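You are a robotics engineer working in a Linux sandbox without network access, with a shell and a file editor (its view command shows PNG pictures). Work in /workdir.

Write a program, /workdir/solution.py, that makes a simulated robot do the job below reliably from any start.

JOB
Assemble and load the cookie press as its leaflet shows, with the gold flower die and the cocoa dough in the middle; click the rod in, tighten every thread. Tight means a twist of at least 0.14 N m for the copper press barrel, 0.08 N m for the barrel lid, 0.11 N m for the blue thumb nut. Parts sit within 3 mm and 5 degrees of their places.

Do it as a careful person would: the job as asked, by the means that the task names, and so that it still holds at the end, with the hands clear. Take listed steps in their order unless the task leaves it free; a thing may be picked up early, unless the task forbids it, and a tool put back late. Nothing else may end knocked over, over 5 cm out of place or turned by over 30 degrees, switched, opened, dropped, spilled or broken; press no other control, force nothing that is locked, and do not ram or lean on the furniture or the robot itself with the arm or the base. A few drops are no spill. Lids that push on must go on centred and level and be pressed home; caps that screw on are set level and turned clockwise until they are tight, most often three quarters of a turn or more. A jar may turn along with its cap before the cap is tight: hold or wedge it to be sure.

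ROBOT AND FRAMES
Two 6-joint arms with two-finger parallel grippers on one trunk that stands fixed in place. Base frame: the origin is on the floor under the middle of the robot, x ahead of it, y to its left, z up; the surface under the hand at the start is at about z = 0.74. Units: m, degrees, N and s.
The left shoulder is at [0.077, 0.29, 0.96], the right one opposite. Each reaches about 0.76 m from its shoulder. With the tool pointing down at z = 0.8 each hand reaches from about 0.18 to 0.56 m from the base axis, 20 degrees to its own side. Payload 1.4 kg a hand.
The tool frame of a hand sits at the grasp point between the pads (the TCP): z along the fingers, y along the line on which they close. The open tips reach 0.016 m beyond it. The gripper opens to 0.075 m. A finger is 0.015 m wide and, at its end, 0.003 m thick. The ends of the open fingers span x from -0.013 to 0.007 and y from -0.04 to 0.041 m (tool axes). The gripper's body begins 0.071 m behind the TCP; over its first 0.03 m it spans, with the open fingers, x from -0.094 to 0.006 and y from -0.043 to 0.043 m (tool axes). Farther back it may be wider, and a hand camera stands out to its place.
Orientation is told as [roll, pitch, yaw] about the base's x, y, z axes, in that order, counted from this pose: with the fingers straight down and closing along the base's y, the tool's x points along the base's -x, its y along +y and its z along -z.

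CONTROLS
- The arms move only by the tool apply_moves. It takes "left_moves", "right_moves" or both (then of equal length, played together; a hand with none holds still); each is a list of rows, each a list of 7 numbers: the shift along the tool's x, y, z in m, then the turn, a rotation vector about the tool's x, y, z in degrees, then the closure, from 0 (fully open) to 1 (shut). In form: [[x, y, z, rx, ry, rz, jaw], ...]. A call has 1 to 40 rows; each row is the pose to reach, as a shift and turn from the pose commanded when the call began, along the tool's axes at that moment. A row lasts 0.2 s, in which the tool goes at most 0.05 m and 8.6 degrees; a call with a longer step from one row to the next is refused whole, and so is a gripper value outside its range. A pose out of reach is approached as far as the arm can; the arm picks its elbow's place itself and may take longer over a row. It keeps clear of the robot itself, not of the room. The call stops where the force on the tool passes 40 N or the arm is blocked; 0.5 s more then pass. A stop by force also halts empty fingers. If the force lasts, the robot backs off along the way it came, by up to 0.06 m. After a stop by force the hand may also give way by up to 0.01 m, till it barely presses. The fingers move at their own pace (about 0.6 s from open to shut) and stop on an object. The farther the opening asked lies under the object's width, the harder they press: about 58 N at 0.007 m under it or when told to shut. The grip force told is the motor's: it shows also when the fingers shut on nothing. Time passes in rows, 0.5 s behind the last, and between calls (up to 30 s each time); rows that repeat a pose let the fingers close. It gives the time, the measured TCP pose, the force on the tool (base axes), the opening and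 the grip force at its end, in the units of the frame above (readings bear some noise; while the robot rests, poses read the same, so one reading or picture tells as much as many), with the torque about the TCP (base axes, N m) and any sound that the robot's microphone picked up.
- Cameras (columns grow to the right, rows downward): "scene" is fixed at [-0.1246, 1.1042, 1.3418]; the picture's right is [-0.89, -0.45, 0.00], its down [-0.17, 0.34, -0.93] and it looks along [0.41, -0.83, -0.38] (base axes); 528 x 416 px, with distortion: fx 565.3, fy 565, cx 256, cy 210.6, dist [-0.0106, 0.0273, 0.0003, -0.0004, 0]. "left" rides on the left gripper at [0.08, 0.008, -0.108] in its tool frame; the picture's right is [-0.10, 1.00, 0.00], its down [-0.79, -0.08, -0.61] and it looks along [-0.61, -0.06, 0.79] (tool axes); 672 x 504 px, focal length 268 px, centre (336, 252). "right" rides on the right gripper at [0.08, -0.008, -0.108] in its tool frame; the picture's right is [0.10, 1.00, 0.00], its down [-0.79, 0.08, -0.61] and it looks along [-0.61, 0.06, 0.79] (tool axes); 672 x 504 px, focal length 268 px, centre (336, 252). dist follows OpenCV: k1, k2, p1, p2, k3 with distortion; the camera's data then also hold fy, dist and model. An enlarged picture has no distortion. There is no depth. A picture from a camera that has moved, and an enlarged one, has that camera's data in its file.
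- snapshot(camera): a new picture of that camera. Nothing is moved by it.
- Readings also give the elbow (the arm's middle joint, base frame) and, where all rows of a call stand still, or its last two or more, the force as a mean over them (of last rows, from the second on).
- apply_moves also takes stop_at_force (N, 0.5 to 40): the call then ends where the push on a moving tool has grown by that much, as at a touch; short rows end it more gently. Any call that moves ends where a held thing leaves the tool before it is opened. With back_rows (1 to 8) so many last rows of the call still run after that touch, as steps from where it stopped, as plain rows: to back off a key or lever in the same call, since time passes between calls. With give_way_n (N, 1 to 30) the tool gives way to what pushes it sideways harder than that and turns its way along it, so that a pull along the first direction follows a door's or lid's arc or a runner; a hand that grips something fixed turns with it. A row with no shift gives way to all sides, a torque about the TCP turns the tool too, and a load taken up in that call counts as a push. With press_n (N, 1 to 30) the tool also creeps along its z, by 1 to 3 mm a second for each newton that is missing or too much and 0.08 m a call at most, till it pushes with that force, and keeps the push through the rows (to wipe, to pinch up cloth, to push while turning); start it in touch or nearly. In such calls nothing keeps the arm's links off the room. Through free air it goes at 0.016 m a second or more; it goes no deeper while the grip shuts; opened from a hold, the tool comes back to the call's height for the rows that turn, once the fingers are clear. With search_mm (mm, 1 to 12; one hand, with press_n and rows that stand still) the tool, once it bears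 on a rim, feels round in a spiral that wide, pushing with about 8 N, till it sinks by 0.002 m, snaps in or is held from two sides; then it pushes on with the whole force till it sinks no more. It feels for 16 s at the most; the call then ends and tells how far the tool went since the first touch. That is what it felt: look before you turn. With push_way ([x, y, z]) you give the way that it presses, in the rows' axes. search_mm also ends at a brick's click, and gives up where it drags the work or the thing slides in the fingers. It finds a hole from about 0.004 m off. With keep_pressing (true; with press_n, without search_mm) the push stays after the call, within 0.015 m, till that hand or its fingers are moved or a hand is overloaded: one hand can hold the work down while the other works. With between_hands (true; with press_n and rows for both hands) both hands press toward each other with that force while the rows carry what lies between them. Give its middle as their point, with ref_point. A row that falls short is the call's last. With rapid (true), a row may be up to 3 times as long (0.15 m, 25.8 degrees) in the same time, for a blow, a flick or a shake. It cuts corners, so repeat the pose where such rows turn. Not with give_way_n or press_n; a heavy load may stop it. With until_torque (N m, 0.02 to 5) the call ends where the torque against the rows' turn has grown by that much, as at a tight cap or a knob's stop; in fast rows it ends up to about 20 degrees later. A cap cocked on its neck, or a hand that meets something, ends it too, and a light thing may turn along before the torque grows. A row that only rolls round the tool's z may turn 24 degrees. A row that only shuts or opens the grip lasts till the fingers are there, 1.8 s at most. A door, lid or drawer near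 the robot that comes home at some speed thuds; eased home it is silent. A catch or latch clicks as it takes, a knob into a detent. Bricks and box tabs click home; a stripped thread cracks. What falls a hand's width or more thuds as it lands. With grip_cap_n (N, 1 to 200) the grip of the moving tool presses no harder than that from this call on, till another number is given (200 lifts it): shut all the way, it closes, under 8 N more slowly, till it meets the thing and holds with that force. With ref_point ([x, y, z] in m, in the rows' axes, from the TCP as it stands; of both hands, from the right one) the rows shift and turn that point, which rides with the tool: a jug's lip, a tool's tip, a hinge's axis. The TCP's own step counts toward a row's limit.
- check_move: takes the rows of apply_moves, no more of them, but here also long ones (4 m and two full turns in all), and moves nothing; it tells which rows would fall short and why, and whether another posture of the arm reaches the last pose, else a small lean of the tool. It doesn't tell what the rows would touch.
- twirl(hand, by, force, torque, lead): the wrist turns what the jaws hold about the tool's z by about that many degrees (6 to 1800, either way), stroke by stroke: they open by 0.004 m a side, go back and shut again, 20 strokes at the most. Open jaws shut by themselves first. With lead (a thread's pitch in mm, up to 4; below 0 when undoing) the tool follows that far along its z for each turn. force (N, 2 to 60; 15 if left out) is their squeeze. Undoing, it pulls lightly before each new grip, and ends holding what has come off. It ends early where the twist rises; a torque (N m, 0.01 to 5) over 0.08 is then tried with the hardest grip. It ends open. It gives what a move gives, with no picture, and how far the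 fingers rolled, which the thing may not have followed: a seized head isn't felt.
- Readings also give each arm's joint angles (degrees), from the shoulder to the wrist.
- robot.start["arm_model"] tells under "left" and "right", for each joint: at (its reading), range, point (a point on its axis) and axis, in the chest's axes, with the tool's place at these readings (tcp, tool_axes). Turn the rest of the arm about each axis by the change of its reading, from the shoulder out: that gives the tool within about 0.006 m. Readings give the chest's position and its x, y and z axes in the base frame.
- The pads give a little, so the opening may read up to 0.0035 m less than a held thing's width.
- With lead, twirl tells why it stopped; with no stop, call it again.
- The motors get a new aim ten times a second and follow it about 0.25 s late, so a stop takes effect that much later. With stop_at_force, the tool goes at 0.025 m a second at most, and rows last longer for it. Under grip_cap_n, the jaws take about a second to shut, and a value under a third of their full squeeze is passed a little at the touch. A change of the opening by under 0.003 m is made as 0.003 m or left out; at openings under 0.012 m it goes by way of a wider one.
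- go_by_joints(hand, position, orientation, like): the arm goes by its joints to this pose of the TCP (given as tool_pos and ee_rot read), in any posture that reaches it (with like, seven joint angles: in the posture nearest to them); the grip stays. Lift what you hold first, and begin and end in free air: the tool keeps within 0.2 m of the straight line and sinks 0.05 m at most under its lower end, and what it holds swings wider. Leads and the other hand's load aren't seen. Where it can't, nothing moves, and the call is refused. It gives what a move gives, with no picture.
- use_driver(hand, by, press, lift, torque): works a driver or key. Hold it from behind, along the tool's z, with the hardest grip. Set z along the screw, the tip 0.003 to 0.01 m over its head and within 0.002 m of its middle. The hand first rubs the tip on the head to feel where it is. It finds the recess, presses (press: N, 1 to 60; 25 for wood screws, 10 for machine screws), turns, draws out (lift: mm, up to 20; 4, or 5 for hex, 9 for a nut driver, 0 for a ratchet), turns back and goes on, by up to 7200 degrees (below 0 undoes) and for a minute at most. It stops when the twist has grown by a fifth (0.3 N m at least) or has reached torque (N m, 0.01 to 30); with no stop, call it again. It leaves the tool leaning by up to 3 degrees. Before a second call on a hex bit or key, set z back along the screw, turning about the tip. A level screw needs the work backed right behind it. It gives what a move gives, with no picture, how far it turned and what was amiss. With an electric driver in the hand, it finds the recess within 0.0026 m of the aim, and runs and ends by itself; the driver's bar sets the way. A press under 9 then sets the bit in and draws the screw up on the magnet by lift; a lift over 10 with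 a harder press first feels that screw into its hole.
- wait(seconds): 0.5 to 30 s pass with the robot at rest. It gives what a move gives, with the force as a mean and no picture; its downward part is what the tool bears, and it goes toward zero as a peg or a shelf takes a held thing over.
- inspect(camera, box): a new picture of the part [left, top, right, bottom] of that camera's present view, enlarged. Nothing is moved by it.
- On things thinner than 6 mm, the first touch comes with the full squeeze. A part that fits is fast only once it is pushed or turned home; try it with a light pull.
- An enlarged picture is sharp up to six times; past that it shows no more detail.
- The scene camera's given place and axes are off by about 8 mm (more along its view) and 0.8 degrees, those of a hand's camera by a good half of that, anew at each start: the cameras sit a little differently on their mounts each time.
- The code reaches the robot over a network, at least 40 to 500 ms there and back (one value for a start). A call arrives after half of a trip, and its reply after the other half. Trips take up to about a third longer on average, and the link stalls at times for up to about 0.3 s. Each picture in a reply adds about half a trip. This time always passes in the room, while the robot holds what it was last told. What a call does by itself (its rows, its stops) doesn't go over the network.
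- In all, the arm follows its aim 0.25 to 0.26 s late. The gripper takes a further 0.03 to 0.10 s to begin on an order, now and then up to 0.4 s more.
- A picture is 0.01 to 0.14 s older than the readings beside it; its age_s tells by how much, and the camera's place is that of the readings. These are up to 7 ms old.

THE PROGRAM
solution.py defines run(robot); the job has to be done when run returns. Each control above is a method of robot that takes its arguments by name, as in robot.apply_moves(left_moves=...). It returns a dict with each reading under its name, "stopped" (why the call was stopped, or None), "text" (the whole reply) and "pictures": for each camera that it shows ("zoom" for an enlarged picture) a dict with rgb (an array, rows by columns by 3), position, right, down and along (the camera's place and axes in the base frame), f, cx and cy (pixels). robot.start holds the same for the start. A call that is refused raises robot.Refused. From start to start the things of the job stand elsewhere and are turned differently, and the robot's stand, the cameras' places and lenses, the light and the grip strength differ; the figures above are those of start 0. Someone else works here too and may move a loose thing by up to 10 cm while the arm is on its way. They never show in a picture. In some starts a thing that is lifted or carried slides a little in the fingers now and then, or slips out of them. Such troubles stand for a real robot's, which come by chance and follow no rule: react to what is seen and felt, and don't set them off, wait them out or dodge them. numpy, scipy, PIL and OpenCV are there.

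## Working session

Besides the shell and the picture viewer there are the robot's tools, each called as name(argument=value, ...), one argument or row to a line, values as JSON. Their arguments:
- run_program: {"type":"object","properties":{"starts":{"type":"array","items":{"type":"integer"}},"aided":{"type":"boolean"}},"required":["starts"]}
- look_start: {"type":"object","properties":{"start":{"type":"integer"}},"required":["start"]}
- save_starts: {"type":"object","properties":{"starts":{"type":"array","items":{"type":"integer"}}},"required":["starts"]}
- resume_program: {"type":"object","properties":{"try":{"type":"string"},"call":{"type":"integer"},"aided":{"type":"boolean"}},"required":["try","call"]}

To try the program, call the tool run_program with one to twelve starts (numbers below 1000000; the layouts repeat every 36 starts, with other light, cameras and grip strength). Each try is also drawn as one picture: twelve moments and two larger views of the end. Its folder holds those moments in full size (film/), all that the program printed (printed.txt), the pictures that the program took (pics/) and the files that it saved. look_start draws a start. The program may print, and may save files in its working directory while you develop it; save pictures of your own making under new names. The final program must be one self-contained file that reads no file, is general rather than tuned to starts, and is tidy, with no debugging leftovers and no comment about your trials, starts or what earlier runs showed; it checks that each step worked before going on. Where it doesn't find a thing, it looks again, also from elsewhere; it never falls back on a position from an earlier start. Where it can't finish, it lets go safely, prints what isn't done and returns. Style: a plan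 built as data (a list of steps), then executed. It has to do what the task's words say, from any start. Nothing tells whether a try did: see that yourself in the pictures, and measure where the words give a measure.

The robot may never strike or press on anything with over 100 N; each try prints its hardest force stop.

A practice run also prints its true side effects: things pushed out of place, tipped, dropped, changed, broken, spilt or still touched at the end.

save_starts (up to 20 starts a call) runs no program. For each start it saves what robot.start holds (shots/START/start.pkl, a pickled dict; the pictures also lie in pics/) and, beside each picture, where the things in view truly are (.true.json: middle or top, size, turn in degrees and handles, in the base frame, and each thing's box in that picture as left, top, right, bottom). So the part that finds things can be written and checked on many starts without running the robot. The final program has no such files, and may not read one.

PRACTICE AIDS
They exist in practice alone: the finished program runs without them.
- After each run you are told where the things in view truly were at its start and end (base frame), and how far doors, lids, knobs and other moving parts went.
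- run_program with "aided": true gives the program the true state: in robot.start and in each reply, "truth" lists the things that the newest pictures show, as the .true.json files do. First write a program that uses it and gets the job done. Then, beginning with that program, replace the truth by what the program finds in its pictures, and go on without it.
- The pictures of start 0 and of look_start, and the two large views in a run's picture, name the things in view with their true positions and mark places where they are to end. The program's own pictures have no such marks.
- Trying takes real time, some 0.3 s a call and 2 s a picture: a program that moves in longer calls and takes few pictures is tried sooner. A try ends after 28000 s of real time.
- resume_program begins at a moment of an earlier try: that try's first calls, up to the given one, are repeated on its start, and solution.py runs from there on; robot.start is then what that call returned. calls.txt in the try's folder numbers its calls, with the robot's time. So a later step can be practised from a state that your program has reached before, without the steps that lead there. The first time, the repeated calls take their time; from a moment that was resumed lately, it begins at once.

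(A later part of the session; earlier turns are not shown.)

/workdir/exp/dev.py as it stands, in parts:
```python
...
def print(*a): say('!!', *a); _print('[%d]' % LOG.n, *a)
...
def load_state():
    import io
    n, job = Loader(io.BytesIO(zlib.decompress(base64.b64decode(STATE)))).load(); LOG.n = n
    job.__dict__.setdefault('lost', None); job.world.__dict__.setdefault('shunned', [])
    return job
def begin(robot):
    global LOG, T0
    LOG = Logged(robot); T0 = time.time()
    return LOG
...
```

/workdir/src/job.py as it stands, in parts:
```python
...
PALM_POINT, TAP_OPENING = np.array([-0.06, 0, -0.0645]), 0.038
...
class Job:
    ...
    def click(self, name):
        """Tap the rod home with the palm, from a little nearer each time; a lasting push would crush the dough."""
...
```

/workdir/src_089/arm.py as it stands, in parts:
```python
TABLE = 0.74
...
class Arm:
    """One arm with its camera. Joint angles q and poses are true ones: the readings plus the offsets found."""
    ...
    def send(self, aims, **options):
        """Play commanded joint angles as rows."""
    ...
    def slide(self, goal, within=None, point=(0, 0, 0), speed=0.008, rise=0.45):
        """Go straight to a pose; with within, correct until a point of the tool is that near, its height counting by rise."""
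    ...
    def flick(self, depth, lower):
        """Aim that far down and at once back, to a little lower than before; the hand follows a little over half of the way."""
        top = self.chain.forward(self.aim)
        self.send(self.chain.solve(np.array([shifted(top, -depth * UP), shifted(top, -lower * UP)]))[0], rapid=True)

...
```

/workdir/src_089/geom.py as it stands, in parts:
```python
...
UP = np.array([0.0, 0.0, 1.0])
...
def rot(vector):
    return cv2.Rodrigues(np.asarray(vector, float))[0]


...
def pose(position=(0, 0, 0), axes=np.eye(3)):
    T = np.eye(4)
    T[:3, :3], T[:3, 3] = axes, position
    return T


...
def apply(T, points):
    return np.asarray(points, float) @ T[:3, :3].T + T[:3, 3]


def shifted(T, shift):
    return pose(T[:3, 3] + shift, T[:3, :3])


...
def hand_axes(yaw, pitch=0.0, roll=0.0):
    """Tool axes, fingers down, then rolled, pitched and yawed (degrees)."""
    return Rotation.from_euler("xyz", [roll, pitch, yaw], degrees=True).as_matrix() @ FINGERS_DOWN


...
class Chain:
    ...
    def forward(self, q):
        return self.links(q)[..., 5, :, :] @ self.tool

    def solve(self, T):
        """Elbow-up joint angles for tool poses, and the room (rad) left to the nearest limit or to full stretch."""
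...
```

```bash
cd /workdir && cat src/job.py
```

```text
PLAN = [
    ("survey", "table"),
    ("stand", "foot"),
    ("insert", "die"),
    ("insert", "barrel"),
    ("screw", "barrel"),
    ("insert", "honey"),
    ("insert", "cocoa"),
    ("insert", "honey"),
    ("insert", "piston"),
    ("insert", "rod"),
    ("click", "rod"),
    ("insert", "lid"),
    ("screw", "lid"),
    ("inspect", "rod"),
    ("insert", "handle"),
    ("insert", "nut"),
    ("screw", "nut"),
    ("leave", "press"),
]
ATTEMPTS = 6
DOUGH_BED, DOUGH_STEP = 0.02, 0.0294
PALM_POINT, TAP_OPENING = np.array([-0.06, 0, -0.0645]), 0.038
ROD_LENGTH, TAP_FROM, TAP_STROKE, TAP_STEP = 0.094, 0.07, 0.09, 0.0005
SECOND_TRIES = np.array([(0.3, 0), (1.2, 0), (-0.7, 0), (2, 0), (0.6, 0.8), (0.6, -0.8), (-1.5, 0)]) * 0.0013


class Job:
    """The steps of the plan. Each can be begun again after trouble."""

    def __init__(self, robot):
        self.world = World(robot)
        self.eyes, self.planner, self.hands = Eyes(self.world), Planner(self.world), Hands(self.world)
        self.worker, self.foot, self.part, self.lost, self.levels = None, None, None, None, {}

    def do(self, action, name):
        trouble = self.part = None
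        for _ in range(ATTEMPTS):
            if self.world.heard("crash"):
                raise Trouble("something has broken")
            try:
                if trouble:
                    self.recover(trouble)
                return getattr(self, action)(name)
            except (Trouble, self.world.robot.Refused) as error:
                print(f"{action} {name}: {error}")
                trouble = error
        raise trouble

    def loose(self, name):
        """The part of that name that is still to be put into the press."""
        self.part = self.part or next(thing for thing in self.world.things if thing.name == name and thing not in self.world.pressed)
        return self.part

    def survey(self, _):
        pictures = []
        for arm in self.world.arms:
            if arm.mount is arm.told_mount and not arm.find_mount(arm.adopt(self.world.robot.start["pictures"][arm.side])):
                arm.find_mount(arm.picture())
        for arm in self.world.arms[::-1]:
            pictures += self.eyes.look_round(arm, SURVEY[arm.side])
        missing = self.eyes.take_stock(pictures)
        if missing:
            for arm in self.world.arms[::-1]:
                pictures += self.eyes.look_round(arm, np.array(SURVEY[arm.side]) + [10, -3, 6, -6, 0, -20])
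            missing = self.eyes.take_stock(pictures)
        if missing:
            raise Trouble("not found: " + ", ".join(missing))

    def carrier(self, thing):
        return next((arm for arm in self.world.arms if arm.held is thing), None)

    def put_aside(self, thing, move):
        if not np.isfinite(move.cost):
            raise Trouble(f"neither hand can get at the {thing.name}")
        self.hands.take(thing, move)
        self.hands.set_down(move.arm, move.end)

    def stand(self, name):
        """Put the foot where one hand can work from above and the other reach in from the side."""
        world, planner = self.world, self.planner
        self.foot, world.pressed = world.named(name), []
        self.worker, in_the_way = planner.choose_site()
        for thing in in_the_way:
            anywhere = [(np.zeros(len(PARTS[thing.name].grasps)), PARTS[thing.name].grasps)] * 2
            self.put_aside(thing, planner.detour(thing, self.worker, anywhere))
        if np.linalg.norm((self.foot.T[:3, 3] - planner.site)[:2]) > 0.012:
            ends = planner.each_arm(planner.handling, self.foot, pose(planner.site))
            move = planner.best_move(self.foot, planner.each_arm(planner.handling, self.foot, self.foot.T), ends)
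            if not np.isfinite(move.cost):
                self.put_aside(self.foot, planner.detour(self.foot, self.worker, ends))
                move = planner.best_move(self.foot, planner.each_arm(planner.handling, self.foot, self.foot.T), ends)
            self.put_aside(self.foot, move)
        world.pressed = [self.foot]

    def entries(self, thing):
        """Poses in which a part can go into the press; the handle has to fit the square, and leave the rod free to be held."""
        entry = pose(apply(self.foot.T, PARTS[thing.name].entry * UP))
        if thing.name != "handle":
            return entry @ TURNS
        yaws = azimuth(self.world.named("rod").T[:3, 0]) + np.arange(0, 360, 90)
        costs = self.planner.hold(self.worker, self.foot.T[:3, 3], yaws)[0]
        return spun(entry, yaws[costs <= costs.min() + 1])

    def fetch(self, thing):
        """Take a part in a grasp in which it can go into the press, by way of a free spot if that is easier."""
        planner = self.planner
        ends = planner.each_arm(planner.fitting, thing, self.entries(thing))
        for last in (False, True):
            move = planner.best_move(thing, planner.each_arm(planner.handling, thing, thing.T), ends)
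            aside = Move(np.inf) if last or move.cost < 7 or thing.name == "rod" else planner.detour(thing, self.worker, ends)
            if np.isfinite(move.cost) and move.cost <= aside.cost:
                return self.hands.take(thing, move)
            self.put_aside(thing, aside)

    def line_up(self, arm, thing):
        """Look at the press past the held part. Gives the part's poses at its entry and where it is let go."""
        world, hands, part = self.world, self.hands, PARTS[thing.name]
        ends = self.entries(thing)
        over = max(world.top() - ends[0, 2, 3], 0) + 0.008
        tools = ends @ inv(thing.grip)
        costs = self.planner.awkwardness(arm, tools, over, arm.width, [thing] + world.pressed)
        ahead, aside, higher = part.view
        views = np.array([[shifted(tool, (over + up * higher) * UP + ahead * np.cross(tool[:3, 1], UP) + side * aside * tool[:3, 1])
                           for up in (1, 0) for side in (1, -1)] for tool in tools])
        costs = costs[:, None] + 0.3 * self.planner.awkwardness(arm, views, 0, arm.width, [thing] + world.pressed) + [0, 0, 2, 2]
        if not np.isfinite(costs.min()):
            raise Trouble(f"the {thing.name} cannot be put in as it is held")
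        best = np.unravel_index(costs.argmin(), costs.shape)
        hands.approach(arm, views[best], 0)
        hands.feel(arm)
        hands.spot(arm, self.foot, least=0.3)
        axes, target = ends[best[0], :3, :3], self.foot
        if thing.name in ("rod", "lid", "handle", "nut"):
            target = world.named("piston" if thing.name == "rod" else "rod")
            hands.spot(arm, target, LEANING, 0.25)
        if thing.name == "handle":
            self.read_square(arm, target)
            axes = rot(UP * wrap(angle_about(UP, axes[:, 0], target.T[:3, 0]), math.pi / 2)) @ axes
        level = apply(inv(target.T), self.foot.T[:3, 3])[2]
        entry = pose(apply(target.T, (level + max(part.entry, 0.21 * (thing.name == "lid"))) * UP), axes)
        entry[2, 3] = self.foot.T[2, 3] + part.entry
        base = self.foot if thing.name == "lid" else target
        end = pose([*apply(base.T, (part.release[0] + (base is target) * level) * UP)[:2], self.foot.T[2, 3] + part.release[0]], axes)
        arm.slide(shifted(entry, over * UP) @ inv(thing.grip), speed=0.012)
        return entry, end

    def read_square(self, arm, rod):
        """Measure how the square on the rod is turned."""
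        picture = self.hands.close_up(arm, Thing("square", rod.T, [SQUARE]), 0.012)
        spread = [0.0003] * 3 + [0.002, 0.002, 0.2]
        fits = [self.world.find(picture, rod, spread, guess=rod.T @ turn, count=1, only=[SQUARE]) for turn in TURNS[:6]]
        fit = max(filter(None, fits), key=lambda fit: fit.support, default=None)
        if fit:
            rod.T = pose(rod.T[:3, 3], fit.T[:3, :3])

    def insert(self, name):
        """Put a part into the press."""
        world, hands, part = self.world, self.hands, PARTS[name]
        thing = self.loose(name)
        if thing in world.pressed:
            return
        if not self.carrier(thing):
            self.fetch(thing)
        arm = self.carrier(thing)
        for shift in SECOND_TRIES:
            entry, end = self.line_up(arm, thing)
            shift = shift[0] * (-1 if name == "nut" else 1) * np.cross(arm.tool[:3, 1], UP) + shift[1] * arm.tool[:3, 1]
            hands.bring(arm, shifted(entry, shift + 0.003 * UP))
            for _ in range(3):
                shift += hands.sight(arm)
                miss = (world.pose_of(thing) - shifted(entry, shift))[:3, 3]
                if np.linalg.norm(miss * [1, 1, 0.3]) < 0.0008:
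                    break
                hands.bring(arm, shifted(entry, shift), 0.0006)
            hands.lower(arm, shifted(entry, shift), shifted(end, shift), 0.002 if part.entry > 0.21 or name == "rod" else 0.003)
            if self.entered(arm):
                break
            hands.rise(arm, world.top() + 0.008 - world.pose_of(thing)[2, 3])
        else:
            raise Trouble(f"the {name} does not go in")
        hands.let_go(arm, 0.03 if name == "piston" else min(part.opening + 0.006, 0.075))
        thing.T = pose([*end[:2, 3], self.foot.T[2, 3] + self.rest_height(thing)], end[:3, :3])
        lowest = apply(arm.tool, [0, 0, 0.016])[2]
        hands.rise(arm, max(world.top(), thing.corners()[:, 2].max()) + 0.012 - lowest)
        if not (self.in_place(thing, arm) or name == "die" and self.prod(thing)):
            raise Lost(thing, "in its place")

    def entered(self, arm):
        """Whether the held part is far enough in to be let go.

        The foot's mouth is shallow, so there it has to look centred too. Dough that meets the rim swings round unfelt."""
        name, shallow = arm.held.name, arm.held.name in ("die", "barrel")
        if shallow:
            self.hands.sight(arm)
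        elif PARTS[name].force is None:
            self.hands.feel(arm)
            if tilt(self.world.pose_of(arm.held)) > 8:
                raise Trouble("the dough has caught on the barrel's rim")
        at = (self.world.pose_of(arm.held) - self.foot.T)[:3, 3]
        if at[2] < PARTS[name].release[1] and not (shallow and np.linalg.norm(at[:2]) > 0.002):
            return True
        return name in THREADS and self.caught(arm)

    def prod(self, die):
        """Push down, with the tips of the shut fingers, a die that hangs aslant in the foot. Tells whether it is in place then."""
        world, hands, arm = self.world, self.hands, self.worker
        if not world.on_press(die.middle(), 0.005):
            return False
        tools = TURNS @ top_grasps(PARTS["die"].rest, [0])[0]
        tool = tools[self.planner.awkwardness(arm, pose(self.foot.T[:3, 3]) @ tools, 0.03, 0, [die, self.foot]).argmin()]
        hands.approach(arm, shifted(tool, self.foot.T[:3, 3]), 0.03, 0.001)
        hands.spot(arm, self.foot, least=0.3)
        arm.slide(shifted(tool, self.foot.T[:3, 3] + 0.022 * UP), within=0.0015)
        arm.slide(shifted(tool, self.foot.T[:3, 3]), speed=0.003)
        hands.rise(arm, 0.03)
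        return self.in_place(die)

    def caught(self, arm):
        """Try with a light lift whether the held part's thread has taken, so that the press comes along; if so, set it back."""
        world, hands, foot = self.world, self.hands, self.foot
        low, before = world.pose_of(arm.held), arm.tool
        hands.rise(arm, 0.012)
        lifted = arm.tool
        if arm.held.name == "barrel":
            arm.slide(shifted(lifted, self.planner.free_way(arm, foot, 0.028)))
        picture = hands.close_up(arm, foot, 0.02)
        fits = [hands.find_press(picture, T, NEARBY * [0.8, 0.8, 0.6, 3, 3, 1]) for T in (foot.T, arm.tool @ inv(before) @ foot.T)]
        left, carried = [fit.merit if fit else 0 for fit in fits]
        arm.slide(lifted)
        if carried < max(left, 0.3):
            return False
        hands.lower(arm, world.pose_of(arm.held), shifted(low, -0.005 * UP), 0.003)
        return True

    def rest_height(self, thing):
        return PARTS[thing.name].rest or DOUGH_BED + DOUGH_STEP * sum(PARTS[other.name].force is None for other in self.world.pressed)

    def peer(self, aside, turn):
        """Bring the working hand's camera over the press, at a distance from its axis."""
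        arm, axis = self.worker, self.foot.T[:3, 3] * [1, 1, 0]
        yaws = azimuth(axis - arm.base) + turn + np.arange(-30, 31, 15)
        tools = np.array([pose(axis + (0.08 - aside) * heading(yaw) + (self.world.top() + 0.035) * UP, hand_axes(yaw, -lean))
                          for yaw in yaws for lean in (0, 15, 30)])
        costs = self.planner.awkwardness(arm, tools, 0, 0.075)
        if np.isfinite(costs.min()):
            self.hands.approach(arm, tools[costs.argmin()], 0, 0.075)
        return arm

    def in_place(self, thing, arm=None):
        """Look, if need be from several sides, whether a part lies where it should in the press; if so it belongs to it from now on."""
        world, brittle, before = self.world, PARTS[thing.name].force is None, thing.T
        world.pressed.append(thing)
        height = self.rest_height(thing) - DOUGH_STEP * brittle
        thing.T = upright(before, apply(self.foot.T, height * UP))
        views = [(0.012, 0), (0.012, 60), (0.012, -60)] if brittle else [(0.07, 0), (0.07, 70), (0.05, -70)]
        for view in ([None] if arm and not brittle else []) + views:
            eye = self.peer(*view) if view else arm
            try:
                self.hands.spot(eye, self.foot, least=0.3)
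                self.hands.spot(eye, thing, PERCHED, 0.5 if brittle else 0.35)
            except Lost:
                continue
            at = inv(self.foot.T) @ thing.T
            if abs(at[2, 3] - height) < (0.008 if brittle else 0.0045) and np.linalg.norm(at[:2, 3]) < 0.004 and tilt(at) < (9 if brittle else 4.5):
                return True
        world.pressed.remove(thing)
        return False

    def click(self, name):
        """Tap the rod home with the palm, from a little nearer each time; a lasting push would crush the dough."""
        world, hands, arm = self.world, self.hands, self.worker
        rod = world.named(name)
        if not world.heard("snap"):
            tools = pose(apply(rod.T, ROD_LENGTH * UP)) @ TURNS @ pose(axes=FINGERS_DOWN) @ pose(-PALM_POINT)
            costs = self.planner.awkwardness(arm, tools, TAP_FROM, TAP_OPENING, world.pressed)
            if not np.isfinite(costs.min()):
                raise Trouble("the hand cannot get over the rod")
            hands.approach(arm, tools[costs.argmin()], TAP_FROM, TAP_OPENING)
            hands.spot(arm, self.foot, least=0.3)
            hands.spot(arm, rod, PERCHED, 0.3)
            touch = pose([*apply(rod.T, ROD_LENGTH * UP)[:2], self.foot.T[2, 3] + PARTS[name].rest + ROD_LENGTH], tools[costs.argmin(), :3, :3])
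            arm.slide(shifted(touch, TAP_FROM * UP) @ pose(-PALM_POINT), within=0.0015, point=PALM_POINT, rise=1)
            arm.relax()
            for _ in range(50):
                arm.flick(TAP_STROKE, TAP_STEP)
                if arm.stopped or world.heard("snap") or world.heard("crash"):
                    break
            hands.rise(arm, touch[2, 3] + TAP_STROKE - apply(arm.tool, PALM_POINT)[2])
        if not world.heard("snap"):
            raise Trouble("the rod did not click")
        rod.T = shifted(rod.T, -0.002 * UP)

    def inspect(self, name):
        """See how the square on the rod is turned, so that the handle can be taken to match."""
        arm, rod = self.peer(0.07, 0), self.world.named(name)
        self.hands.spot(arm, self.foot, least=0.3)
        self.hands.spot(arm, rod, LEANING, 0.25)
        self.read_square(arm, rod)

    def hold_rod(self):
        """Take hold of the rod under the handle with the other hand, so that it cannot turn with the nut.

        Should the rod slip as the nut gets tight, the handle comes round against the fingers and stops it."""
        world, hands, holder = self.world, self.hands, self.world.other(self.worker)
        (cost,), (tool,) = self.planner.hold(self.worker, self.foot.T[:3, 3], [azimuth(world.named("handle").T[:3, 0])])
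        if not np.isfinite(cost):
            raise Trouble("the other hand cannot reach the rod")
        hold = shifted(tool, -self.foot.T[:3, 3])
        hands.approach(holder, tool @ pose([0, 0, -HOLD_WAY]), 0, PARTS["rod"].opening)
        for back, spread in ((0.025, 1.3 * ON_TABLE), (0, NEARBY)):
            hands.spot(holder, self.foot, spread, 0.3)
            holder.slide(shifted(hold, self.foot.T[:3, 3]) @ pose([0, 0, -back]), within=0.001 + back / 10, point=PAD)
        holder.anchored = True
        hands.shut(holder, world.named("rod"), FULL_GRIP)
        return holder.q

    def release_rod(self):
        holder = self.world.other(self.worker)
        if holder.anchored:
            holder.set_jaw(PARTS["rod"].opening)
            holder.slide(holder.tool @ pose([0, 0, -HOLD_WAY]))
            holder.anchored = False

    def screw(self, name):
        """Run a part down its thread stroke by stroke and tighten it, pushing so that the foot cannot turn along."""
        world, hands, arm = self.world, self.hands, self.worker
        thing, part, thread = world.named(name), PARTS[name], THREADS[name]
        other = self.hold_rod() if name == "nut" else None
        yaws = self.planner.sweep(arm, thing, thing.T[:3, 3], other)
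        if len(yaws) < 8:
            raise Trouble(f"there is no room to turn the {name}")
        grasps = spun(np.eye(4), yaws) @ thread.grasp
        tools = pose(thing.T[:3, 3] + 0.026 * UP) @ grasps
        best = self.planner.awkwardness(arm, tools, 0, part.opening, world.pressed).argmin()
        above, grasp = tools[best], grasps[best]
        hands.approach(arm, above, 0, part.opening)
        self.levels.setdefault(name, self.level(arm, thing))
        arm.slide(pose(thing.T[:3, 3]) @ grasp)
        sweep, stiff, tight = yaws[0] - yaws[-1], False, False
        while not tight:
            left = 360 * thread.turns - 40 - thing.screwed
            if left < -400:
                raise Trouble(f"the {name} does not get tight")
            if left > 20 and not stiff:
                stroke = min(left, sweep)
                grip = hands.turn_to(arm, thing, yaws[0] - (sweep - stroke) / 2)
                angles = np.linspace(0, stroke, int(stroke / (45 if thread.push else 110)) + 2)[1:]
                stiff = hands.twist(arm, thing, grip, angles, thread.push, 0.6 * thread.twist) is not None
            else:
                stroke = min(70, sweep)
                grip = hands.turn_to(arm, thing, yaws[0] - (sweep - stroke) / 2)
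                twist = hands.twist(arm, thing, grip, np.arange(5, stroke + 1, 5), 1.3 * thread.push, thread.twist)
                stiff, tight = False, twist is not None and twist > thread.twist
            arm.set_jaw(part.opening)
        hands.rise(arm, above[2, 3] - arm.tool[2, 3])
        arm.slide(above, speed=0.02)
        self.release_rod()
        if self.levels[name] - self.level(arm, thing) < part.rest - thread.seat - 0.0025:
            raise Trouble(f"the {name} is not screwed home")
        thing.T = self.foot.T @ pose(thread.seat * UP)
        if name != "nut":
            self.foot.body.append((thing.body[0][0], pose(thread.seat * UP)))
            world.things.remove(thing)
            world.pressed.remove(thing)

    def level(self, arm, thing):
        """Measure how high a part sits on the press."""
        self.hands.spot(arm, self.foot, least=0.3)
        self.hands.spot(arm, thing, PERCHED, 0.3)
        return (inv(self.foot.T) @ thing.T)[2, 3]

    def leave(self, _):
        for arm in self.world.arms:
            self.world.park(arm)

    def recover(self, trouble):
        """Get the hands clear, put down what cannot be used as it is held, and look for what is lost."""
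        world, hands = self.world, self.hands
        lost = self.lost = trouble.thing if isinstance(trouble, Lost) else self.lost
        for arm in sorted(world.arms, key=lambda arm: arm.anchored):
            if arm.anchored:
                self.release_rod()
                continue
            if arm.held and not hands.holds(arm):
                lost = self.lost = arm.held
                hands.let_go(arm, PARTS[lost.name].opening)
                lost.T = shifted(lost.T, (TABLE - lost.corners()[:, 2].min()) * UP)
            elif not arm.held and arm.jaw > 0.99:
                arm.set_jaw(min(arm.width + 0.016, 0.075))
            low = min(apply(arm.tool, [0, 0, 0.016])[2], arm.held.corners(world.pose_of(arm.held))[:, 2].min() if arm.held else 9)
            near = world.pressed and np.linalg.norm((arm.tool - self.foot.T)[:2, 3]) < 0.07
            if low < (world.top() + 0.008 if near else TABLE + 0.05):
                hands.rise(arm, (world.top() + 0.012 if near else TABLE + 0.055) - low)
        for arm in world.arms:
            if arm.held is lost is not None:
                self.release_unseen(arm)
            elif arm.held and not lost and arm.held.name != "rod":
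                self.put_back(arm)
        if lost:
            self.find_again(lost)
            self.lost = None

    def release_unseen(self, arm):
        """Open the fingers on a brittle part that no longer shows between them, low over a free spot in case it is still there."""
        thing, last = arm.held, self.world.pose_of(arm.held)
        try:
            self.put_back(arm)
        except Lost:
            thing.T = shifted(last, (TABLE - last[2, 3]) * UP)
        if arm.held:
            self.hands.let_go(arm, PARTS[thing.name].opening)

    def put_back(self, arm):
        thing = arm.held
        lies = np.array([T @ turn for T in self.planner.lies(thing, self.worker) for turn in TURNS])
        costs = self.planner.awkwardness(arm, lies @ inv(thing.grip), PARTS[thing.name].rise, opening_for(thing)) if len(lies) else [np.inf]
        if np.isfinite(min(costs)):
            self.hands.set_down(arm, lies[np.argmin(costs)])

    def find_again(self, thing):
        world = self.world
        if thing in world.pressed:
            self.eyes.look_for(self.foot)
        elif thing is self.part and world.on_press(thing.middle(), 0.07) and self.in_place(thing):
            return
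        elif thing.name == "rod":
            holder = world.named("rod holder")
            if self.eyes.look_for(holder):
                thing.T = shifted(holder.T, 0.008 * UP)
        elif not self.eyes.look_for(thing) and not world.on_press(thing.middle()):
            raise Lost(thing, "to be seen anywhere")

    def give_up(self):
        """Leave nothing in the hands, and the hands clear."""
        self.lost = None
        for step in (lambda: self.recover(Trouble()), lambda: self.leave(None)):
            try:
                step()
            except (Trouble, self.world.robot.Refused) as error:
                print(f"while letting go: {error}")


def run(robot):
    job = Job(robot)
    for count, (action, name) in enumerate(PLAN):
        try:
            job.do(action, name)
        except (Trouble, robot.Refused) as error:
            job.give_up()
            print(f"Stopped, as {error}. Not done: " + ", ".join(" ".join(step) for step in PLAN[count:]))
            return
    print("The cookie press is assembled and loaded.")
```

```bash
cd /workdir && cat exp/k1.py exp/k2.py exp/dev.py exp/r9.py exp/full.py; cat mk.py
```

```text
class Done(Exception): pass
def ready(robot):
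    robot = begin(robot)
    job = load_state()
    def stop(self, *a): raise Done
    keep, Arm.flick = Arm.flick, stop
    try: job.click('rod')
    except Done: pass
    Arm.flick = keep
    return job, job.worker
def palm(arm, q=None):
    return (apply(arm.chain.forward(arm.q if q is None else q), PALM_POINT)[2] - TABLE - 0.215) * 1000
def taps(arm, depth, lowers, rests):
    top = arm.chain.forward(arm.aim)
    rows = []
    for lower in lowers:
        rows += [shifted(top, -(depth + lower) * UP)] + [shifted(top, -lower * UP)] * (1 + rests)
    arm.send(arm.chain.solve(np.array(rows[:len(rows) - rests]))[0], rapid=True)
class Done(Exception): pass
def ready(robot):
    robot = begin(robot)
    job = load_state()
    def stop(self, *a): raise Done
    keep, Arm.flick = Arm.flick, stop
    try: job.click('rod')
    except Done: pass
    Arm.flick = keep
    return job, job.worker
def palm(arm, q=None):
    return (apply(arm.chain.forward(arm.q if q is None else q), PALM_POINT)[2] - TABLE - 0.215) * 1000
def taps(arm, depth, lowers, rests):
    top = arm.chain.forward(arm.aim)
    rows = []
    for lower in lowers:
        rows += [shifted(top, -(depth + lower) * UP)] + [shifted(top, -lower * UP)] * (1 + rests)
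    arm.send(arm.chain.solve(np.array(rows[:len(rows) - rests]))[0], rapid=True)
def run(robot):
    job, arm = ready(robot)
    arm.send(arm.chain.solve(np.array([shifted(arm.chain.forward(arm.aim), 0.01 * UP)]))[0])
    rng = np.random.default_rng(1)
    for mode in ('same', 'same+wait', 'multi1', 'multi2'):
        out = []
        for k in range(14):
            time.sleep(rng.uniform(0, 0.1))
            taps(arm, 0.09, [0] * (1 if 'same' in mode else 3), 0 if 'same' in mode else int(mode[-1]))
            a = palm(arm)
            if 'wait' in mode:
                arm.rest(); out.append('%.1f/%.1f' % (a, palm(arm)))
            else: out.append('%.1f' % a)
        say(mode, *out)
    job.click('rod')


import pickle, time, base64, zlib, os
np.set_printoptions(precision=2, suppress=True, linewidth=200)
class Logged:
    def __init__(self, robot):
        self._r = robot; self.Refused = robot.Refused; self.start = robot.start
        self._f = open('log.pkl', 'wb'); self.n = 0; self.t = 0; self.truth = robot.start.get('truth')
        self._put('start', {}, robot.start)
    def _put(self, name, kw, r):
        r = dict(r); r['pictures'] = {k: {a: b for a, b in v.items() if a != 'rgb'} for k, v in (r.get('pictures') or {}).items()}
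        pickle.dump((self.n, name, kw, r), self._f); self._f.flush()
    def note(self, tag, data):
        pickle.dump((self.n, 'note', tag, data), self._f); self._f.flush()
    def __getattr__(self, name):
        f = getattr(self._r, name)
        def call(**kw):
            t0 = time.time(); r = f(**kw); r['real'] = time.time() - t0; self.n += 1; self.t = r.get('t', self.t); self._put(name, kw, r); [say('  HEARD', l) for l in r['text'].splitlines() if 'heard' in l]; r['stopped'] and say('  STOPPED', r['stopped']); self.truth = r.get('truth', self.truth); return r
        return call
def say(*a):
    with open('trace.txt', 'a') as f: _print('[%d]' % LOG.n, *a, file=f)
_print = print
def print(*a): say('!!', *a); _print('[%d]' % LOG.n, *a)
NAMES = {'cookie press foot': 'foot', 'flower die': 'die', 'star die': 'other die', 'ribbon die': 'other die', 'honey dough round': 'honey',
         'cocoa dough round': 'cocoa', 'press piston': 'piston', 'press handle': 'handle', 'copper press barrel': 'barrel', 'piston rod': 'rod',
         'barrel lid': 'lid', 'blue thumb nut': 'nut', 'dough plate': 'plate', 'rod holder': 'rod holder', 'die holder': 'die holder'}
def true_things(truth):
    out = []; had = set()
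    for t in truth:
        n = NAMES.get(t['name']); key = (t['name'], tuple(t['centre']))
        if not n or key in had: continue
        had.add(key)
        th = Thing(n); c = np.array(t['centre']); R = rot(UP * math.radians(t['yaw']))
        if n == 'barrel':
            R = R @ rot(UP * math.pi) @ rot([0, math.radians(88.5), 0]); th.T = pose([c[0], c[1], 0.7652] - 0.056 * R[:, 2], R)
        else:
            z = {'die': .76, 'other die': .76, 'honey': .7437, 'cocoa': .7437, 'rod': .748}.get(n, .74)
            th.T = pose([c[0], c[1], z], R @ rot(UP * math.pi / 2) if n == 'die holder' else R)
        out.append(th)
    return out
def tell_truth(*names):
    LOG.snapshot(camera='scene')
    for t in LOG.truth or []:
        if NAMES.get(t['name']) in names: say('   true', NAMES[t['name']], t['centre'], 'yaw', t['yaw'], 'tilt', t.get('tilt'), t.get('foot_top_z'))
def draw(pic, solids, covers=(), img=None, col=(255, 0, 255)):
    img = pic.rgb.copy() if img is None else img
    o, P, t, g = visible_edges(pic, solids, covers, spacing=6)
    if len(o):
        for x, y in edge_pixels(pic, [T for _, T in solids], o, P, t)[0]: cv2.circle(img, (int(x * 16), int(y * 16)), 14, col, -1, cv2.LINE_AA, 4)
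    return img
_find = World.find
def find(self, picture, thing, spread, *a, **kw):
    guess = kw.get('guess'); guess = self.pose_of(thing) if guess is None else guess
    fit = _find(self, picture, thing, spread, *a, **kw)
    if not hasattr(picture, 'n'): picture.n = LOG.n
    LOG.note('find', dict(n=picture.n, name=thing.name, C=picture.T, guess=guess, T=fit and fit.T, support=fit and fit.support, tool=picture.arm.tool, side=picture.arm.side, width=picture.arm.width, spread=spread))
    if fit and picture.zoom > 1.05 and not (kw.get('only') or len(a) > 3):
        picture.drawn = draw(picture, thing.solids(inv(picture.T) @ fit.T), self.covers(picture, thing), getattr(picture, 'drawn', None), (0, 255, 0) if thing.grip is not None else (255, 0, 255))
        cv2.imwrite('fit_%03d.jpg' % picture.n, picture.drawn[..., ::-1])
        if VERBOSE: say('  find', thing.name, 'sup %.2f seen %.0f' % (fit.support, fit.seen * 1000), 'shift', (thing.middle(fit.T) - thing.middle(guess)) * 1000, 'turn', np.degrees(rotvec(fit.T[:3, :3] @ guess[:3, :3].T)))
    return fit
World.find = find
VERBOSE = True
class Saver(pickle.Pickler):
    def persistent_id(self, o):
        if isinstance(o, Logged): return ('robot',)
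        if isinstance(o, (Turned, Block, Part)) :
            for k, v in globals().items():
                if v is o: return ('global', k)
            for k, v in PARTS.items():
                if v is o: return ('part', k)
        if isinstance(o, Picture): return ('none',)
        if isinstance(o, type) and globals().get(o.__name__) is o and o.__module__ == World.__module__: return ('global', o.__name__)
class Loader(pickle.Unpickler):
    def persistent_load(self, p):
        return LOG if p[0] == 'robot' else None if p[0] == 'none' else PARTS[p[1]] if p[0] == 'part' else globals()[p[1]]
def save_state(job, tag):
    with open('state_%s.pkl' % tag, 'wb') as f: Saver(f, 2).dump((LOG.n, job))
    say('== state', tag, 't %.0f real %.0f s' % (LOG.t, time.time() - T0))
def load_state():
    import io
    n, job = Loader(io.BytesIO(zlib.decompress(base64.b64decode(STATE)))).load(); LOG.n = n
    job.__dict__.setdefault('lost', None); job.world.__dict__.setdefault('shunned', [])
    return job
def begin(robot):
    global LOG, T0
    LOG = Logged(robot); T0 = time.time()
    return LOG
_send = Arm.send
def send(self, aims, **options):
    before = self.reading, self.aim, self.adrift
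    _send(self, aims, **options)
    LOG.note('send', dict(side=self.side, q0=before[0], aim0=before[1], adrift=before[2], aims=aims, q1=self.reading, options=options, force=self.force, torque=self.torque, held=self.held and self.held.name))
Arm.send = send

def traced(cls, name, show):
    f = getattr(cls, name)
    def g(self, *a, **kw):
        r = f(self, *a, **kw)
        say(' ', name, *show(self, r, *a, **kw)); return r
    setattr(cls, name, g)
traced(Hands, 'take', lambda s, r, thing, move: (thing.name, move.arm.side, 'cost %.1f lean %.0f' % (move.cost, tilt(move.start @ move.grasp @ pose(axes=FINGERS_DOWN))), 'w %.1f f %.1f' % (move.arm.width * 1000, move.arm.squeeze),
       'grip err', (inv(thing.grip) @ inv(move.grasp))[:3, 3] * 1000, np.degrees(rotvec((inv(thing.grip) @ inv(move.grasp))[:3, :3]))))
traced(Hands, 'lower', lambda s, r, arm, start, end, step: ('from %.1f to %.1f reached %.1f' % tuple((z - TABLE) * 1000 for z in (start[2, 3], end[2, 3], s.world.pose_of(arm.held)[2, 3])), 'off', (arm.held.T - end)[:2, 3] * 1000, 'tilt %.1f' % tilt(arm.held.T), 'F', arm.force))
traced(Hands, 'twist', lambda s, r, arm, thing, grip, angles, push, limit: (thing.name, 'asked %.0f screwed %.0f' % (angles[-1], thing.screwed), 'result', r, 'tq', arm.torque, 'F', arm.force, 'w %.1f' % (arm.width * 1000)))
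traced(Hands, 'sight', lambda s, r, arm: (arm.held.name, 'shift', r * 1000, 'at', (s.world.pose_of(arm.held) - s.world.pressed[0].T)[:3, 3] * 1000))
traced(Hands, 'feel_rod', lambda s, r, arm, picture: ('pad at %.1f' % (apply(inv(arm.held.grip), PAD)[2] * 1000),))
traced(Job, 'prod', lambda s, r, die: (r,))
traced(Job, 'caught', lambda s, r, arm: (r,))
traced(Job, 'in_place', lambda s, r, thing, arm=None: (thing.name, r, (inv(s.foot.T) @ thing.T)[:3, 3] * 1000, 'tilt %.1f' % tilt(inv(s.foot.T) @ thing.T)))
traced(Planner, 'choose_site', lambda s, r: (r[0].side, s.site, [t.name for t in r[1]]))
traced(Job, 'read_square', lambda s, r, arm, rod: ('yaw %.1f' % (azimuth(rod.T[:3, 0]) % 90),))
traced(Job, 'level', lambda s, r, arm, thing: (thing.name, '%.1f' % (r * 1000), 'tilt %.1f' % tilt(thing.T)))
traced(Arm, 'flick', lambda s, r, depth, lower: ('aim z %.1f' % ((apply(s.chain.forward(s.aim + s.offsets), PALM_POINT)[2] - TABLE - 0.215) * 1000),))
def dev_run(robot, first=0, last=len(PLAN)):
    import traceback
    robot = begin(robot)
    job = load_state() if STATE else Job(robot)
    for count, (action, name) in list(enumerate(PLAN))[first:last]:
        try:
            say('== step', count, action, name)
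            job.do(action, name)
            save_state(job, '%02d' % (count + 1))
        except (Trouble, robot.Refused):
            say(traceback.format_exc())
            job.give_up()
            print('Not done from', action, name)
            return job
        except Exception:
            print(traceback.format_exc()[-900:])
            return job
    print('done t %.0f real %.0f' % (LOG.t, time.time() - T0))
    return job
def run(robot):
    dev_run(robot, first=9, last=11)
def run(robot):
    dev_run(robot)
import sys,base64,zlib
# mk.py exp/file.py [state.pkl]
src=''.join(open(f'/workdir/src/{m}.py').read() for m in open('/workdir/src/ORDER').read().split())
if len(sys.argv)>1:
    src+=open('/workdir/exp/dev.py').read()
    src+='STATE = %r\n'%(base64.b64encode(zlib.compress(open(sys.argv[2],'rb').read())) if len(sys.argv)>2 else None)
    src+=open(sys.argv[1]).read()
compile(src,'solution.py','exec')
open('/workdir/solution.py','w').write(src)
```

```bash
cd /workdir; ls *.png v/ | head -40
```

```text
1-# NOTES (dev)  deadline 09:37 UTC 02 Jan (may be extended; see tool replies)
2:Leaflet: 1 foot, 2 die (rim up) in foot, 3 barrel (COLLAR END UP, plain end in foot; verified on leaflet) screwed in foot, 4 honey,5 cocoa,6 honey, 7 piston (boss up), 8 rod clicks in piston (square end up), 9 lid, 10 handle (square hole), 11 nut.
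3-shots/0..35 saved (all 36 layouts). lay.py prints layouts. mont.py out cols scale files -> montage (view in v/).
4-Arm = YAM w/ crank gripper: TCP 44mm off roll axis (towards camera). Hand cams no distortion. apply_moves gives no picture.
5-src/*.py = modules concatenated into solution.py; exp/dev.py = dev logging (log.pkl in run dir), dv.py = offline helpers (loadpic, loadlog, draw, savemont).
6-Kinematic error = const joint offsets (1-2 deg) + camera mount (4-8mm) -> residual ~1mm/0.3deg. Friction deadband cmd-read ~ [.3,.9,.85,.6,.6,.5] deg.
7-Tool-down reach from arm base (0.06,+-0.3): z.75:0.49, z.87:0.465, z.95:0.41, z1.0:0.34 (+0.04 with roll 90). pitch -30:0.615, -50:0.69. Robot shelf can block camera (x<0.17).
8-Slow moves end short by (deg) j1 .27 j2 .8 j3 .45 j4 .25 j5 .2 j6 .27; each move has ~0.7mm random scatter; fast moves more. Hold rows only creep slowly. Readings = FK(encoders).
--
--
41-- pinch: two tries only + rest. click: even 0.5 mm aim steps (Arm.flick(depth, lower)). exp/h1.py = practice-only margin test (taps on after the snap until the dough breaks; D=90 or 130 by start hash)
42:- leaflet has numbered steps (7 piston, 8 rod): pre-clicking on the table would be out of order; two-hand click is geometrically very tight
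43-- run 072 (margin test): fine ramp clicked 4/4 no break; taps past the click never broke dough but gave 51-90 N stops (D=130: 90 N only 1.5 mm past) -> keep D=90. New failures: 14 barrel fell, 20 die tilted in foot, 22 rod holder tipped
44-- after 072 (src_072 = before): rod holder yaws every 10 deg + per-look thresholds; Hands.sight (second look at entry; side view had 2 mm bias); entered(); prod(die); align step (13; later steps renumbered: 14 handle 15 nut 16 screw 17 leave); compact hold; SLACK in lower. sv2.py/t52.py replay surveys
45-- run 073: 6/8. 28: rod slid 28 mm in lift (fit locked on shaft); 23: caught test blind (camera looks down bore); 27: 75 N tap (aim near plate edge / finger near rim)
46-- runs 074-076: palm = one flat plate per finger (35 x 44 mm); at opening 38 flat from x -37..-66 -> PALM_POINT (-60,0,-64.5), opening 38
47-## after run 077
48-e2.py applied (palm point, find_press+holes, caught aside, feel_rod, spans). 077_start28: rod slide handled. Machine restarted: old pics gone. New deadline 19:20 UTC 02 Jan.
v/:
C.pkl
a.png
b.png
c.png
fr.npyls: cannot access '*.png': No such file or directory
```

```bash
cd /workdir; for r in 093_start85 093_start87 083_start59 094_start85; do echo $r; grep -B4 -A1 "snap" runs/$r/trace.txt | head -8 | cut -c1-150; done; cat t95.py
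```

```text
093_start85
[564]   flick aim z 62.6
[565]   flick aim z 62.1
[566]   flick aim z 61.5
[567]   flick aim z 61.0
[568]   HEARD heard: snap, crash
[568]   flick aim z 60.5
093_start87
[476]   flick aim z 60.3
[477]   flick aim z 59.8
[478]   flick aim z 59.3
[479]   flick aim z 58.8
[480]   HEARD heard: snap, crash
[480]   flick aim z 58.3
083_start59
[420]   flick aim z 66.9
[421]   flick aim z 66.4
[422]   flick aim z 65.9
[423]   flick aim z 65.4
[424]   HEARD heard: snap, crash
[424]   flick aim z 64.9
094_start85
[640]   flick aim z 62.8
[641]   flick aim z 62.3
[642]   flick aim z 61.8
[643]   flick aim z 61.2
[644]   HEARD heard: snap
[644]   flick aim z 60.7
import glob,re,pickle
import numpy as np
from dv import *
D={}
for f in sorted(glob.glob('runs/0[789]*_start*/trace.txt')):
    run=f.rsplit('/',1)[0]
    if int(run[5:8])<78 or int(run[5:8]) in (82,84,85,86,87,88,94): continue
    T=open(f).read()
    fl=[(int(m[1]),float(m[2])) for m in re.finditer(r'\[(\d+)\]\s+flick aim z (\S+)',T)]
    if not fl or not os.path.exists(run+'/log.pkl'): continue
    L=loadlog(run)
    S={n:d for n,name,tag,d in L if name=='note' and tag=='send'}
    txt=[r['text'] for n,name,kw,r in L if name=='apply_moves' and n==fl[-1][0]][0]
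    a=Arm(Fake.__new__(Fake),'left') if False else None
    st=L[0][3]; ch=Chain(st['arm_model']['left'],pose(st['chest position'],np.array(st['chest axes']).T))
    E=np.array([(apply(ch.forward(S[n]['q1']),PALM_POINT)-apply(ch.forward(S[n]['aims'][-1]),PALM_POINT))*1000 for n,_ in fl])
    D[run[5:]]=dict(E=E,aim=np.array([z for _,z in fl]),crash='crash' in txt,Q=np.array([S[n]['q1']-S[n]['aims'][-1] for n,_ in fl]))
pickle.dump(D,open('t95.pkl','wb'))
```

```bash
cd /workdir && cat > exp/k3.tmpl <<'E'
class Done(Exception): pass
def ready(robot):
    robot = begin(robot)
    job = load_state()
    def stop(self, *a): raise Done
    keep, Arm.flick = Arm.flick, stop
    try: job.click('rod')
    except Done: pass
    Arm.flick = keep
    return job, job.worker
def palm(arm, q=None):
    return (apply(arm.chain.forward(arm.q if q is None else q), PALM_POINT)[2] - TABLE - 0.215) * 1000
def run(robot):
    job, arm = ready(robot)
    time.sleep(SLEEP)
    aim = palm(arm, arm.aim + arm.offsets)
    arm.send(arm.chain.solve(np.array([shifted(arm.chain.forward(arm.aim), (AIM - aim) / 1000 * k / 4 * UP) for k in (1, 2, 3, 4)]))[0])
    for k in range(12):
        before = palm(arm) - palm(arm, arm.aim + arm.offsets)
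        arm.flick(DEPTH, 0.002 * 0)
        print('tap aim %.1f before %.1f after %.1f' % (palm(arm, arm.aim + arm.offsets), before, palm(arm) - palm(arm, arm.aim + arm.offsets)), arm.heard, arm.stopped)
        if 'snap' in arm.heard or arm.stopped or 'crash' in arm.heard: break
        arm.send(arm.chain.solve(np.array([shifted(arm.chain.forward(arm.aim), -0.002 * UP)]))[0])
E
cat > k3.sh <<'E'
#!/bin/bash
# k3.sh RUN AIM DEPTH SLEEP
(echo "AIM, DEPTH, SLEEP = $2, $3, $4"; cat exp/k3.tmpl) > exp/k3.py; python3 mk.py exp/k3.py runs/$1/state_10.pkl
E
chmod +x k3.sh; ./k3.sh 093_start85 54 0.09 0; grep "state 10" runs/093_start8[57]/trace.txt
```

```text
runs/093_start85/trace.txt:[542] == state 10 t 707 real 775 s
runs/093_start87/trace.txt:[449] == state 10 t 604 real 663 s
```

resume_program(
  try="093_start85",
  call=542,
)

```text
start 85: the program ran to its end; ended at 716 s after 8 calls; force stops 0; side effects: cp dough3 broken; picture: runs/095_start85/film.png
truly, at the start (base frame, m): cookie press foot middle [0.417, 0.04, 0.756], turned -88.0 degrees; flower die middle [0.383, 0.265, 0.763], turned -60.0 degrees; honey dough round middle [0.347, -0.103, 0.759], turned -87.0 degrees; cocoa dough round middle [0.284, -0.071, 0.759], turned -87.0 degrees; honey dough round middle [0.287, -0.142, 0.759], turned -87.0 degrees; press piston middle [0.494, 0.088, 0.753], turned 89.0 degrees; press handle middle [0.549, -0.13, 0.746], turned -114.0 degrees; copper press barrel middle [0.574, 0.094, 0.765], turned -48.0 degrees; piston rod middle [0.54, -0.023, 0.795], turned -111.0 degrees; barrel lid middle [0.339, 0.128, 0.751], turned -177.0 degrees; blue thumb nut middle [0.296, 0.022, 0.748], turned -128.0 degrees; star die middle [0.314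, 0.225, 0.763], turned -60.0 degrees; dough plate middle [0.306, -0.105, 0.746], turned -87.0 degrees; die holder middle [0.383, 0.265, 0.75], turned -60.0 degrees; ribbon die middle [0.452, 0.305, 0.763], turned -60.0 degrees; rod holder middle [0.54, -0.023, 0.756], turned -111.0 degrees
truly, at the end (base frame, m): cookie press foot middle [0.344, 0.335, 0.756], turned -109.0 degrees; press piston middle [0.343, 0.334, 0.84], turned 80.0 degrees; press handle middle [0.549, -0.13, 0.746], turned -114.0 degrees; copper press barrel middle [0.344, 0.335, 0.82], turned -65.0 degrees; piston rod middle [0.343, 0.333, 0.885], turned -62.0 degrees; barrel lid middle [0.339, 0.128, 0.751], turned -177.0 degrees; blue thumb nut middle [0.296, 0.022, 0.748], turned -128.0 degrees; die holder middle [0.383, 0.265, 0.75], turned -60.0 degrees; ribbon die middle [0.452, 0.305, 0.763], turned -60.0 degrees; sugar bee middle [0.495, 0.46, 0.764], turned 0.0 degrees; sugar flower middle [0.495, 0.505, 0.762], turned 0.0 degrees; sugar bee middle [0.495, 0.55, 0.764], turned 0.0 degrees; sugar flower middle [0.495, 0.595, 0.762], turned 0.0 degrees; pick holder middle [0.495, 0.595, 0.752], turned -90.0 degrees; dough plate middle [0.306, -0.105, 0.746], turned -87.0 degrees; honey-topped comb cake middle [0.58, 0.536, 0.756], turned -90.0 degrees
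[550] tap aim 54.0 before 4.5 after -4.8 heard: thudheard: crash None
```

```bash
cd /workdir && cat > exp/k4.py <<'E'
def run(robot):
    robot = begin(robot)
    arm = Arm(robot, 'left')
    home = pose([0.33, 0.3, 1.0], hand_axes(0, 0))
    arm.slide(home, speed=0.03)
    def go(Ts, **o): arm.send(arm.chain.solve(np.array(Ts))[0], **o)
    def off(): return (arm.chain.forward(arm.reading) - arm.chain.forward(arm.aim))[:3, 3] * 1000
    out = {}
    modes = dict(A=(0.09, 1), B=(0.09, 2), C=(0.09, 3), D=(0.09, 6), E=(0.03, 1), G=(0.14, 1), F=(0, 1), H=(0.01, 1))
    for name, (d, n) in modes.items():
        E = []
        for k in range(14):
            if d:
                go([shifted(home, -d * (i + 1) / n * UP) for i in range(n)], rapid=True); a = off()
                go([shifted(home, -d * (n - 1 - i) / n * UP) for i in range(n)], rapid=True); b = off()
            else:
                go([home @ pose(axes=rot([0, 0.43, 0]))], rapid=True); a = off()
                go([home], rapid=True); b = off()
            E.append([a, b])
        E = np.array(E); out[name] = E
        R = (E - E.mean(0)).reshape(-1, 3)
        print(name, d, n, 'mean z', E.mean(0)[:, 2], 'sd', E.std(0).ravel(), 'corr', np.array([np.corrcoef(R[1:, i], R[:-1, i])[0, 1] for i in range(3)]))
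    pickle.dump(out, open('k4.pkl', 'wb'))
E
python3 mk.py exp/k4.py
```

```text
(no output)
```

run_program(
  starts=[85],
)

```text
start 85: the program ran to its end; ended at 227 s after 225 calls; force stops 0; side effects: none; picture: runs/096_start85/film.png
truly, at the start (base frame, m): cookie press foot middle [0.417, 0.04, 0.756], turned -88.0 degrees; flower die middle [0.383, 0.265, 0.763], turned -60.0 degrees; honey dough round middle [0.347, -0.103, 0.759], turned -87.0 degrees; cocoa dough round middle [0.284, -0.071, 0.759], turned -87.0 degrees; honey dough round middle [0.287, -0.142, 0.759], turned -87.0 degrees; press piston middle [0.494, 0.088, 0.753], turned 89.0 degrees; press handle middle [0.549, -0.13, 0.746], turned -114.0 degrees; copper press barrel middle [0.574, 0.094, 0.765], turned -48.0 degrees; piston rod middle [0.54, -0.023, 0.795], turned -111.0 degrees; barrel lid middle [0.339, 0.128, 0.751], turned -177.0 degrees; blue thumb nut middle [0.296, 0.022, 0.748], turned -128.0 degrees; star die middle [0.314, 0.225, 0.763], turned -60.0 degrees; dough plate middle [0.306, -0.105, 0.746], turned -87.0 degrees; die holder middle [0.383, 0.265, 0.75], turned -60.0 degrees; ribbon die middle [0.452, 0.305, 0.763], turned -60.0 degrees; rod holder middle [0.54, -0.023, 0.756], turned -111.0 degrees
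truly, at the end (base frame, m): cookie press foot middle [0.417, 0.04, 0.756], turned -88.0 degrees; flower die middle [0.383, 0.265, 0.763], turned -60.0 degrees; honey dough round middle [0.347, -0.103, 0.759], turned -87.0 degrees; cocoa dough round middle [0.284, -0.071, 0.759], turned -87.0 degrees; honey dough round middle [0.287, -0.142, 0.759], turned -87.0 degrees; press piston middle [0.494, 0.088, 0.753], turned 89.0 degrees; press handle middle [0.549, -0.13, 0.746], turned -114.0 degrees; copper press barrel middle [0.574, 0.094, 0.765], turned -48.0 degrees; piston rod middle [0.54, -0.023, 0.795], turned -111.0 degrees; barrel lid middle [0.339, 0.128, 0.751], turned -177.0 degrees; blue thumb nut middle [0.296, 0.022, 0.748], turned -128.0 degrees; dough plate middle [0.306, -0.105, 0.746], turned -87.0 degrees; star die middle [0.314, 0.225, 0.763], turned -60.0 degrees; die holder middle [0.383, 0.265, 0.75], turned -60.0 degrees; ribbon die middle [0.452, 0.305, 0.763], turned -60.0 degrees; sugar bee middle [0.495, 0.46, 0.764], turned 0.0 degrees
[29] A 0.09 1 mean z [ 5.19 -6.05] sd [3.49 2.41 3.14 3.64 2.55 2.83] corr [0.72 0.86 0.67]
[57] B 0.09 2 mean z [ 5.04 -6.49] sd [2.5  1.15 1.91 1.75 0.62 1.78] corr [0.34 0.48 0.42]
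[85] C 0.09 3 mean z [ 4.64 -6.37] sd [1.58 0.44 1.12 0.89 0.51 0.89] corr [0.36 0.33 0.38]
[113] D 0.09 6 mean z [ 4.45 -5.21] sd [0.72 0.36 1.03 0.8  0.66 0.83] corr [-0.02 -0.01  0.44]
[141] E 0.03 1 mean z [ 1.   -4.07] sd [0.65 0.69 1.68 0.73 0.79 1.91] corr [0.54 0.55 0.74]
[169] G 0.14 1 mean z [4.7  0.79] sd [5.12 2.44 4.17 4.98 2.75 3.53] corr [0.7  0.72 0.43]
[197] F 0 1 mean z [-10.47   6.47] sd [3.87 1.65 1.74 3.18 1.64 2.54] corr [0.59 0.61 0.33]
[225] H 0.01 1 mean z [ 2.3  -2.21] sd [0.76 0.45 0.72 0.61 0.32 0.73] corr [0.65 0.53 0.48]
```

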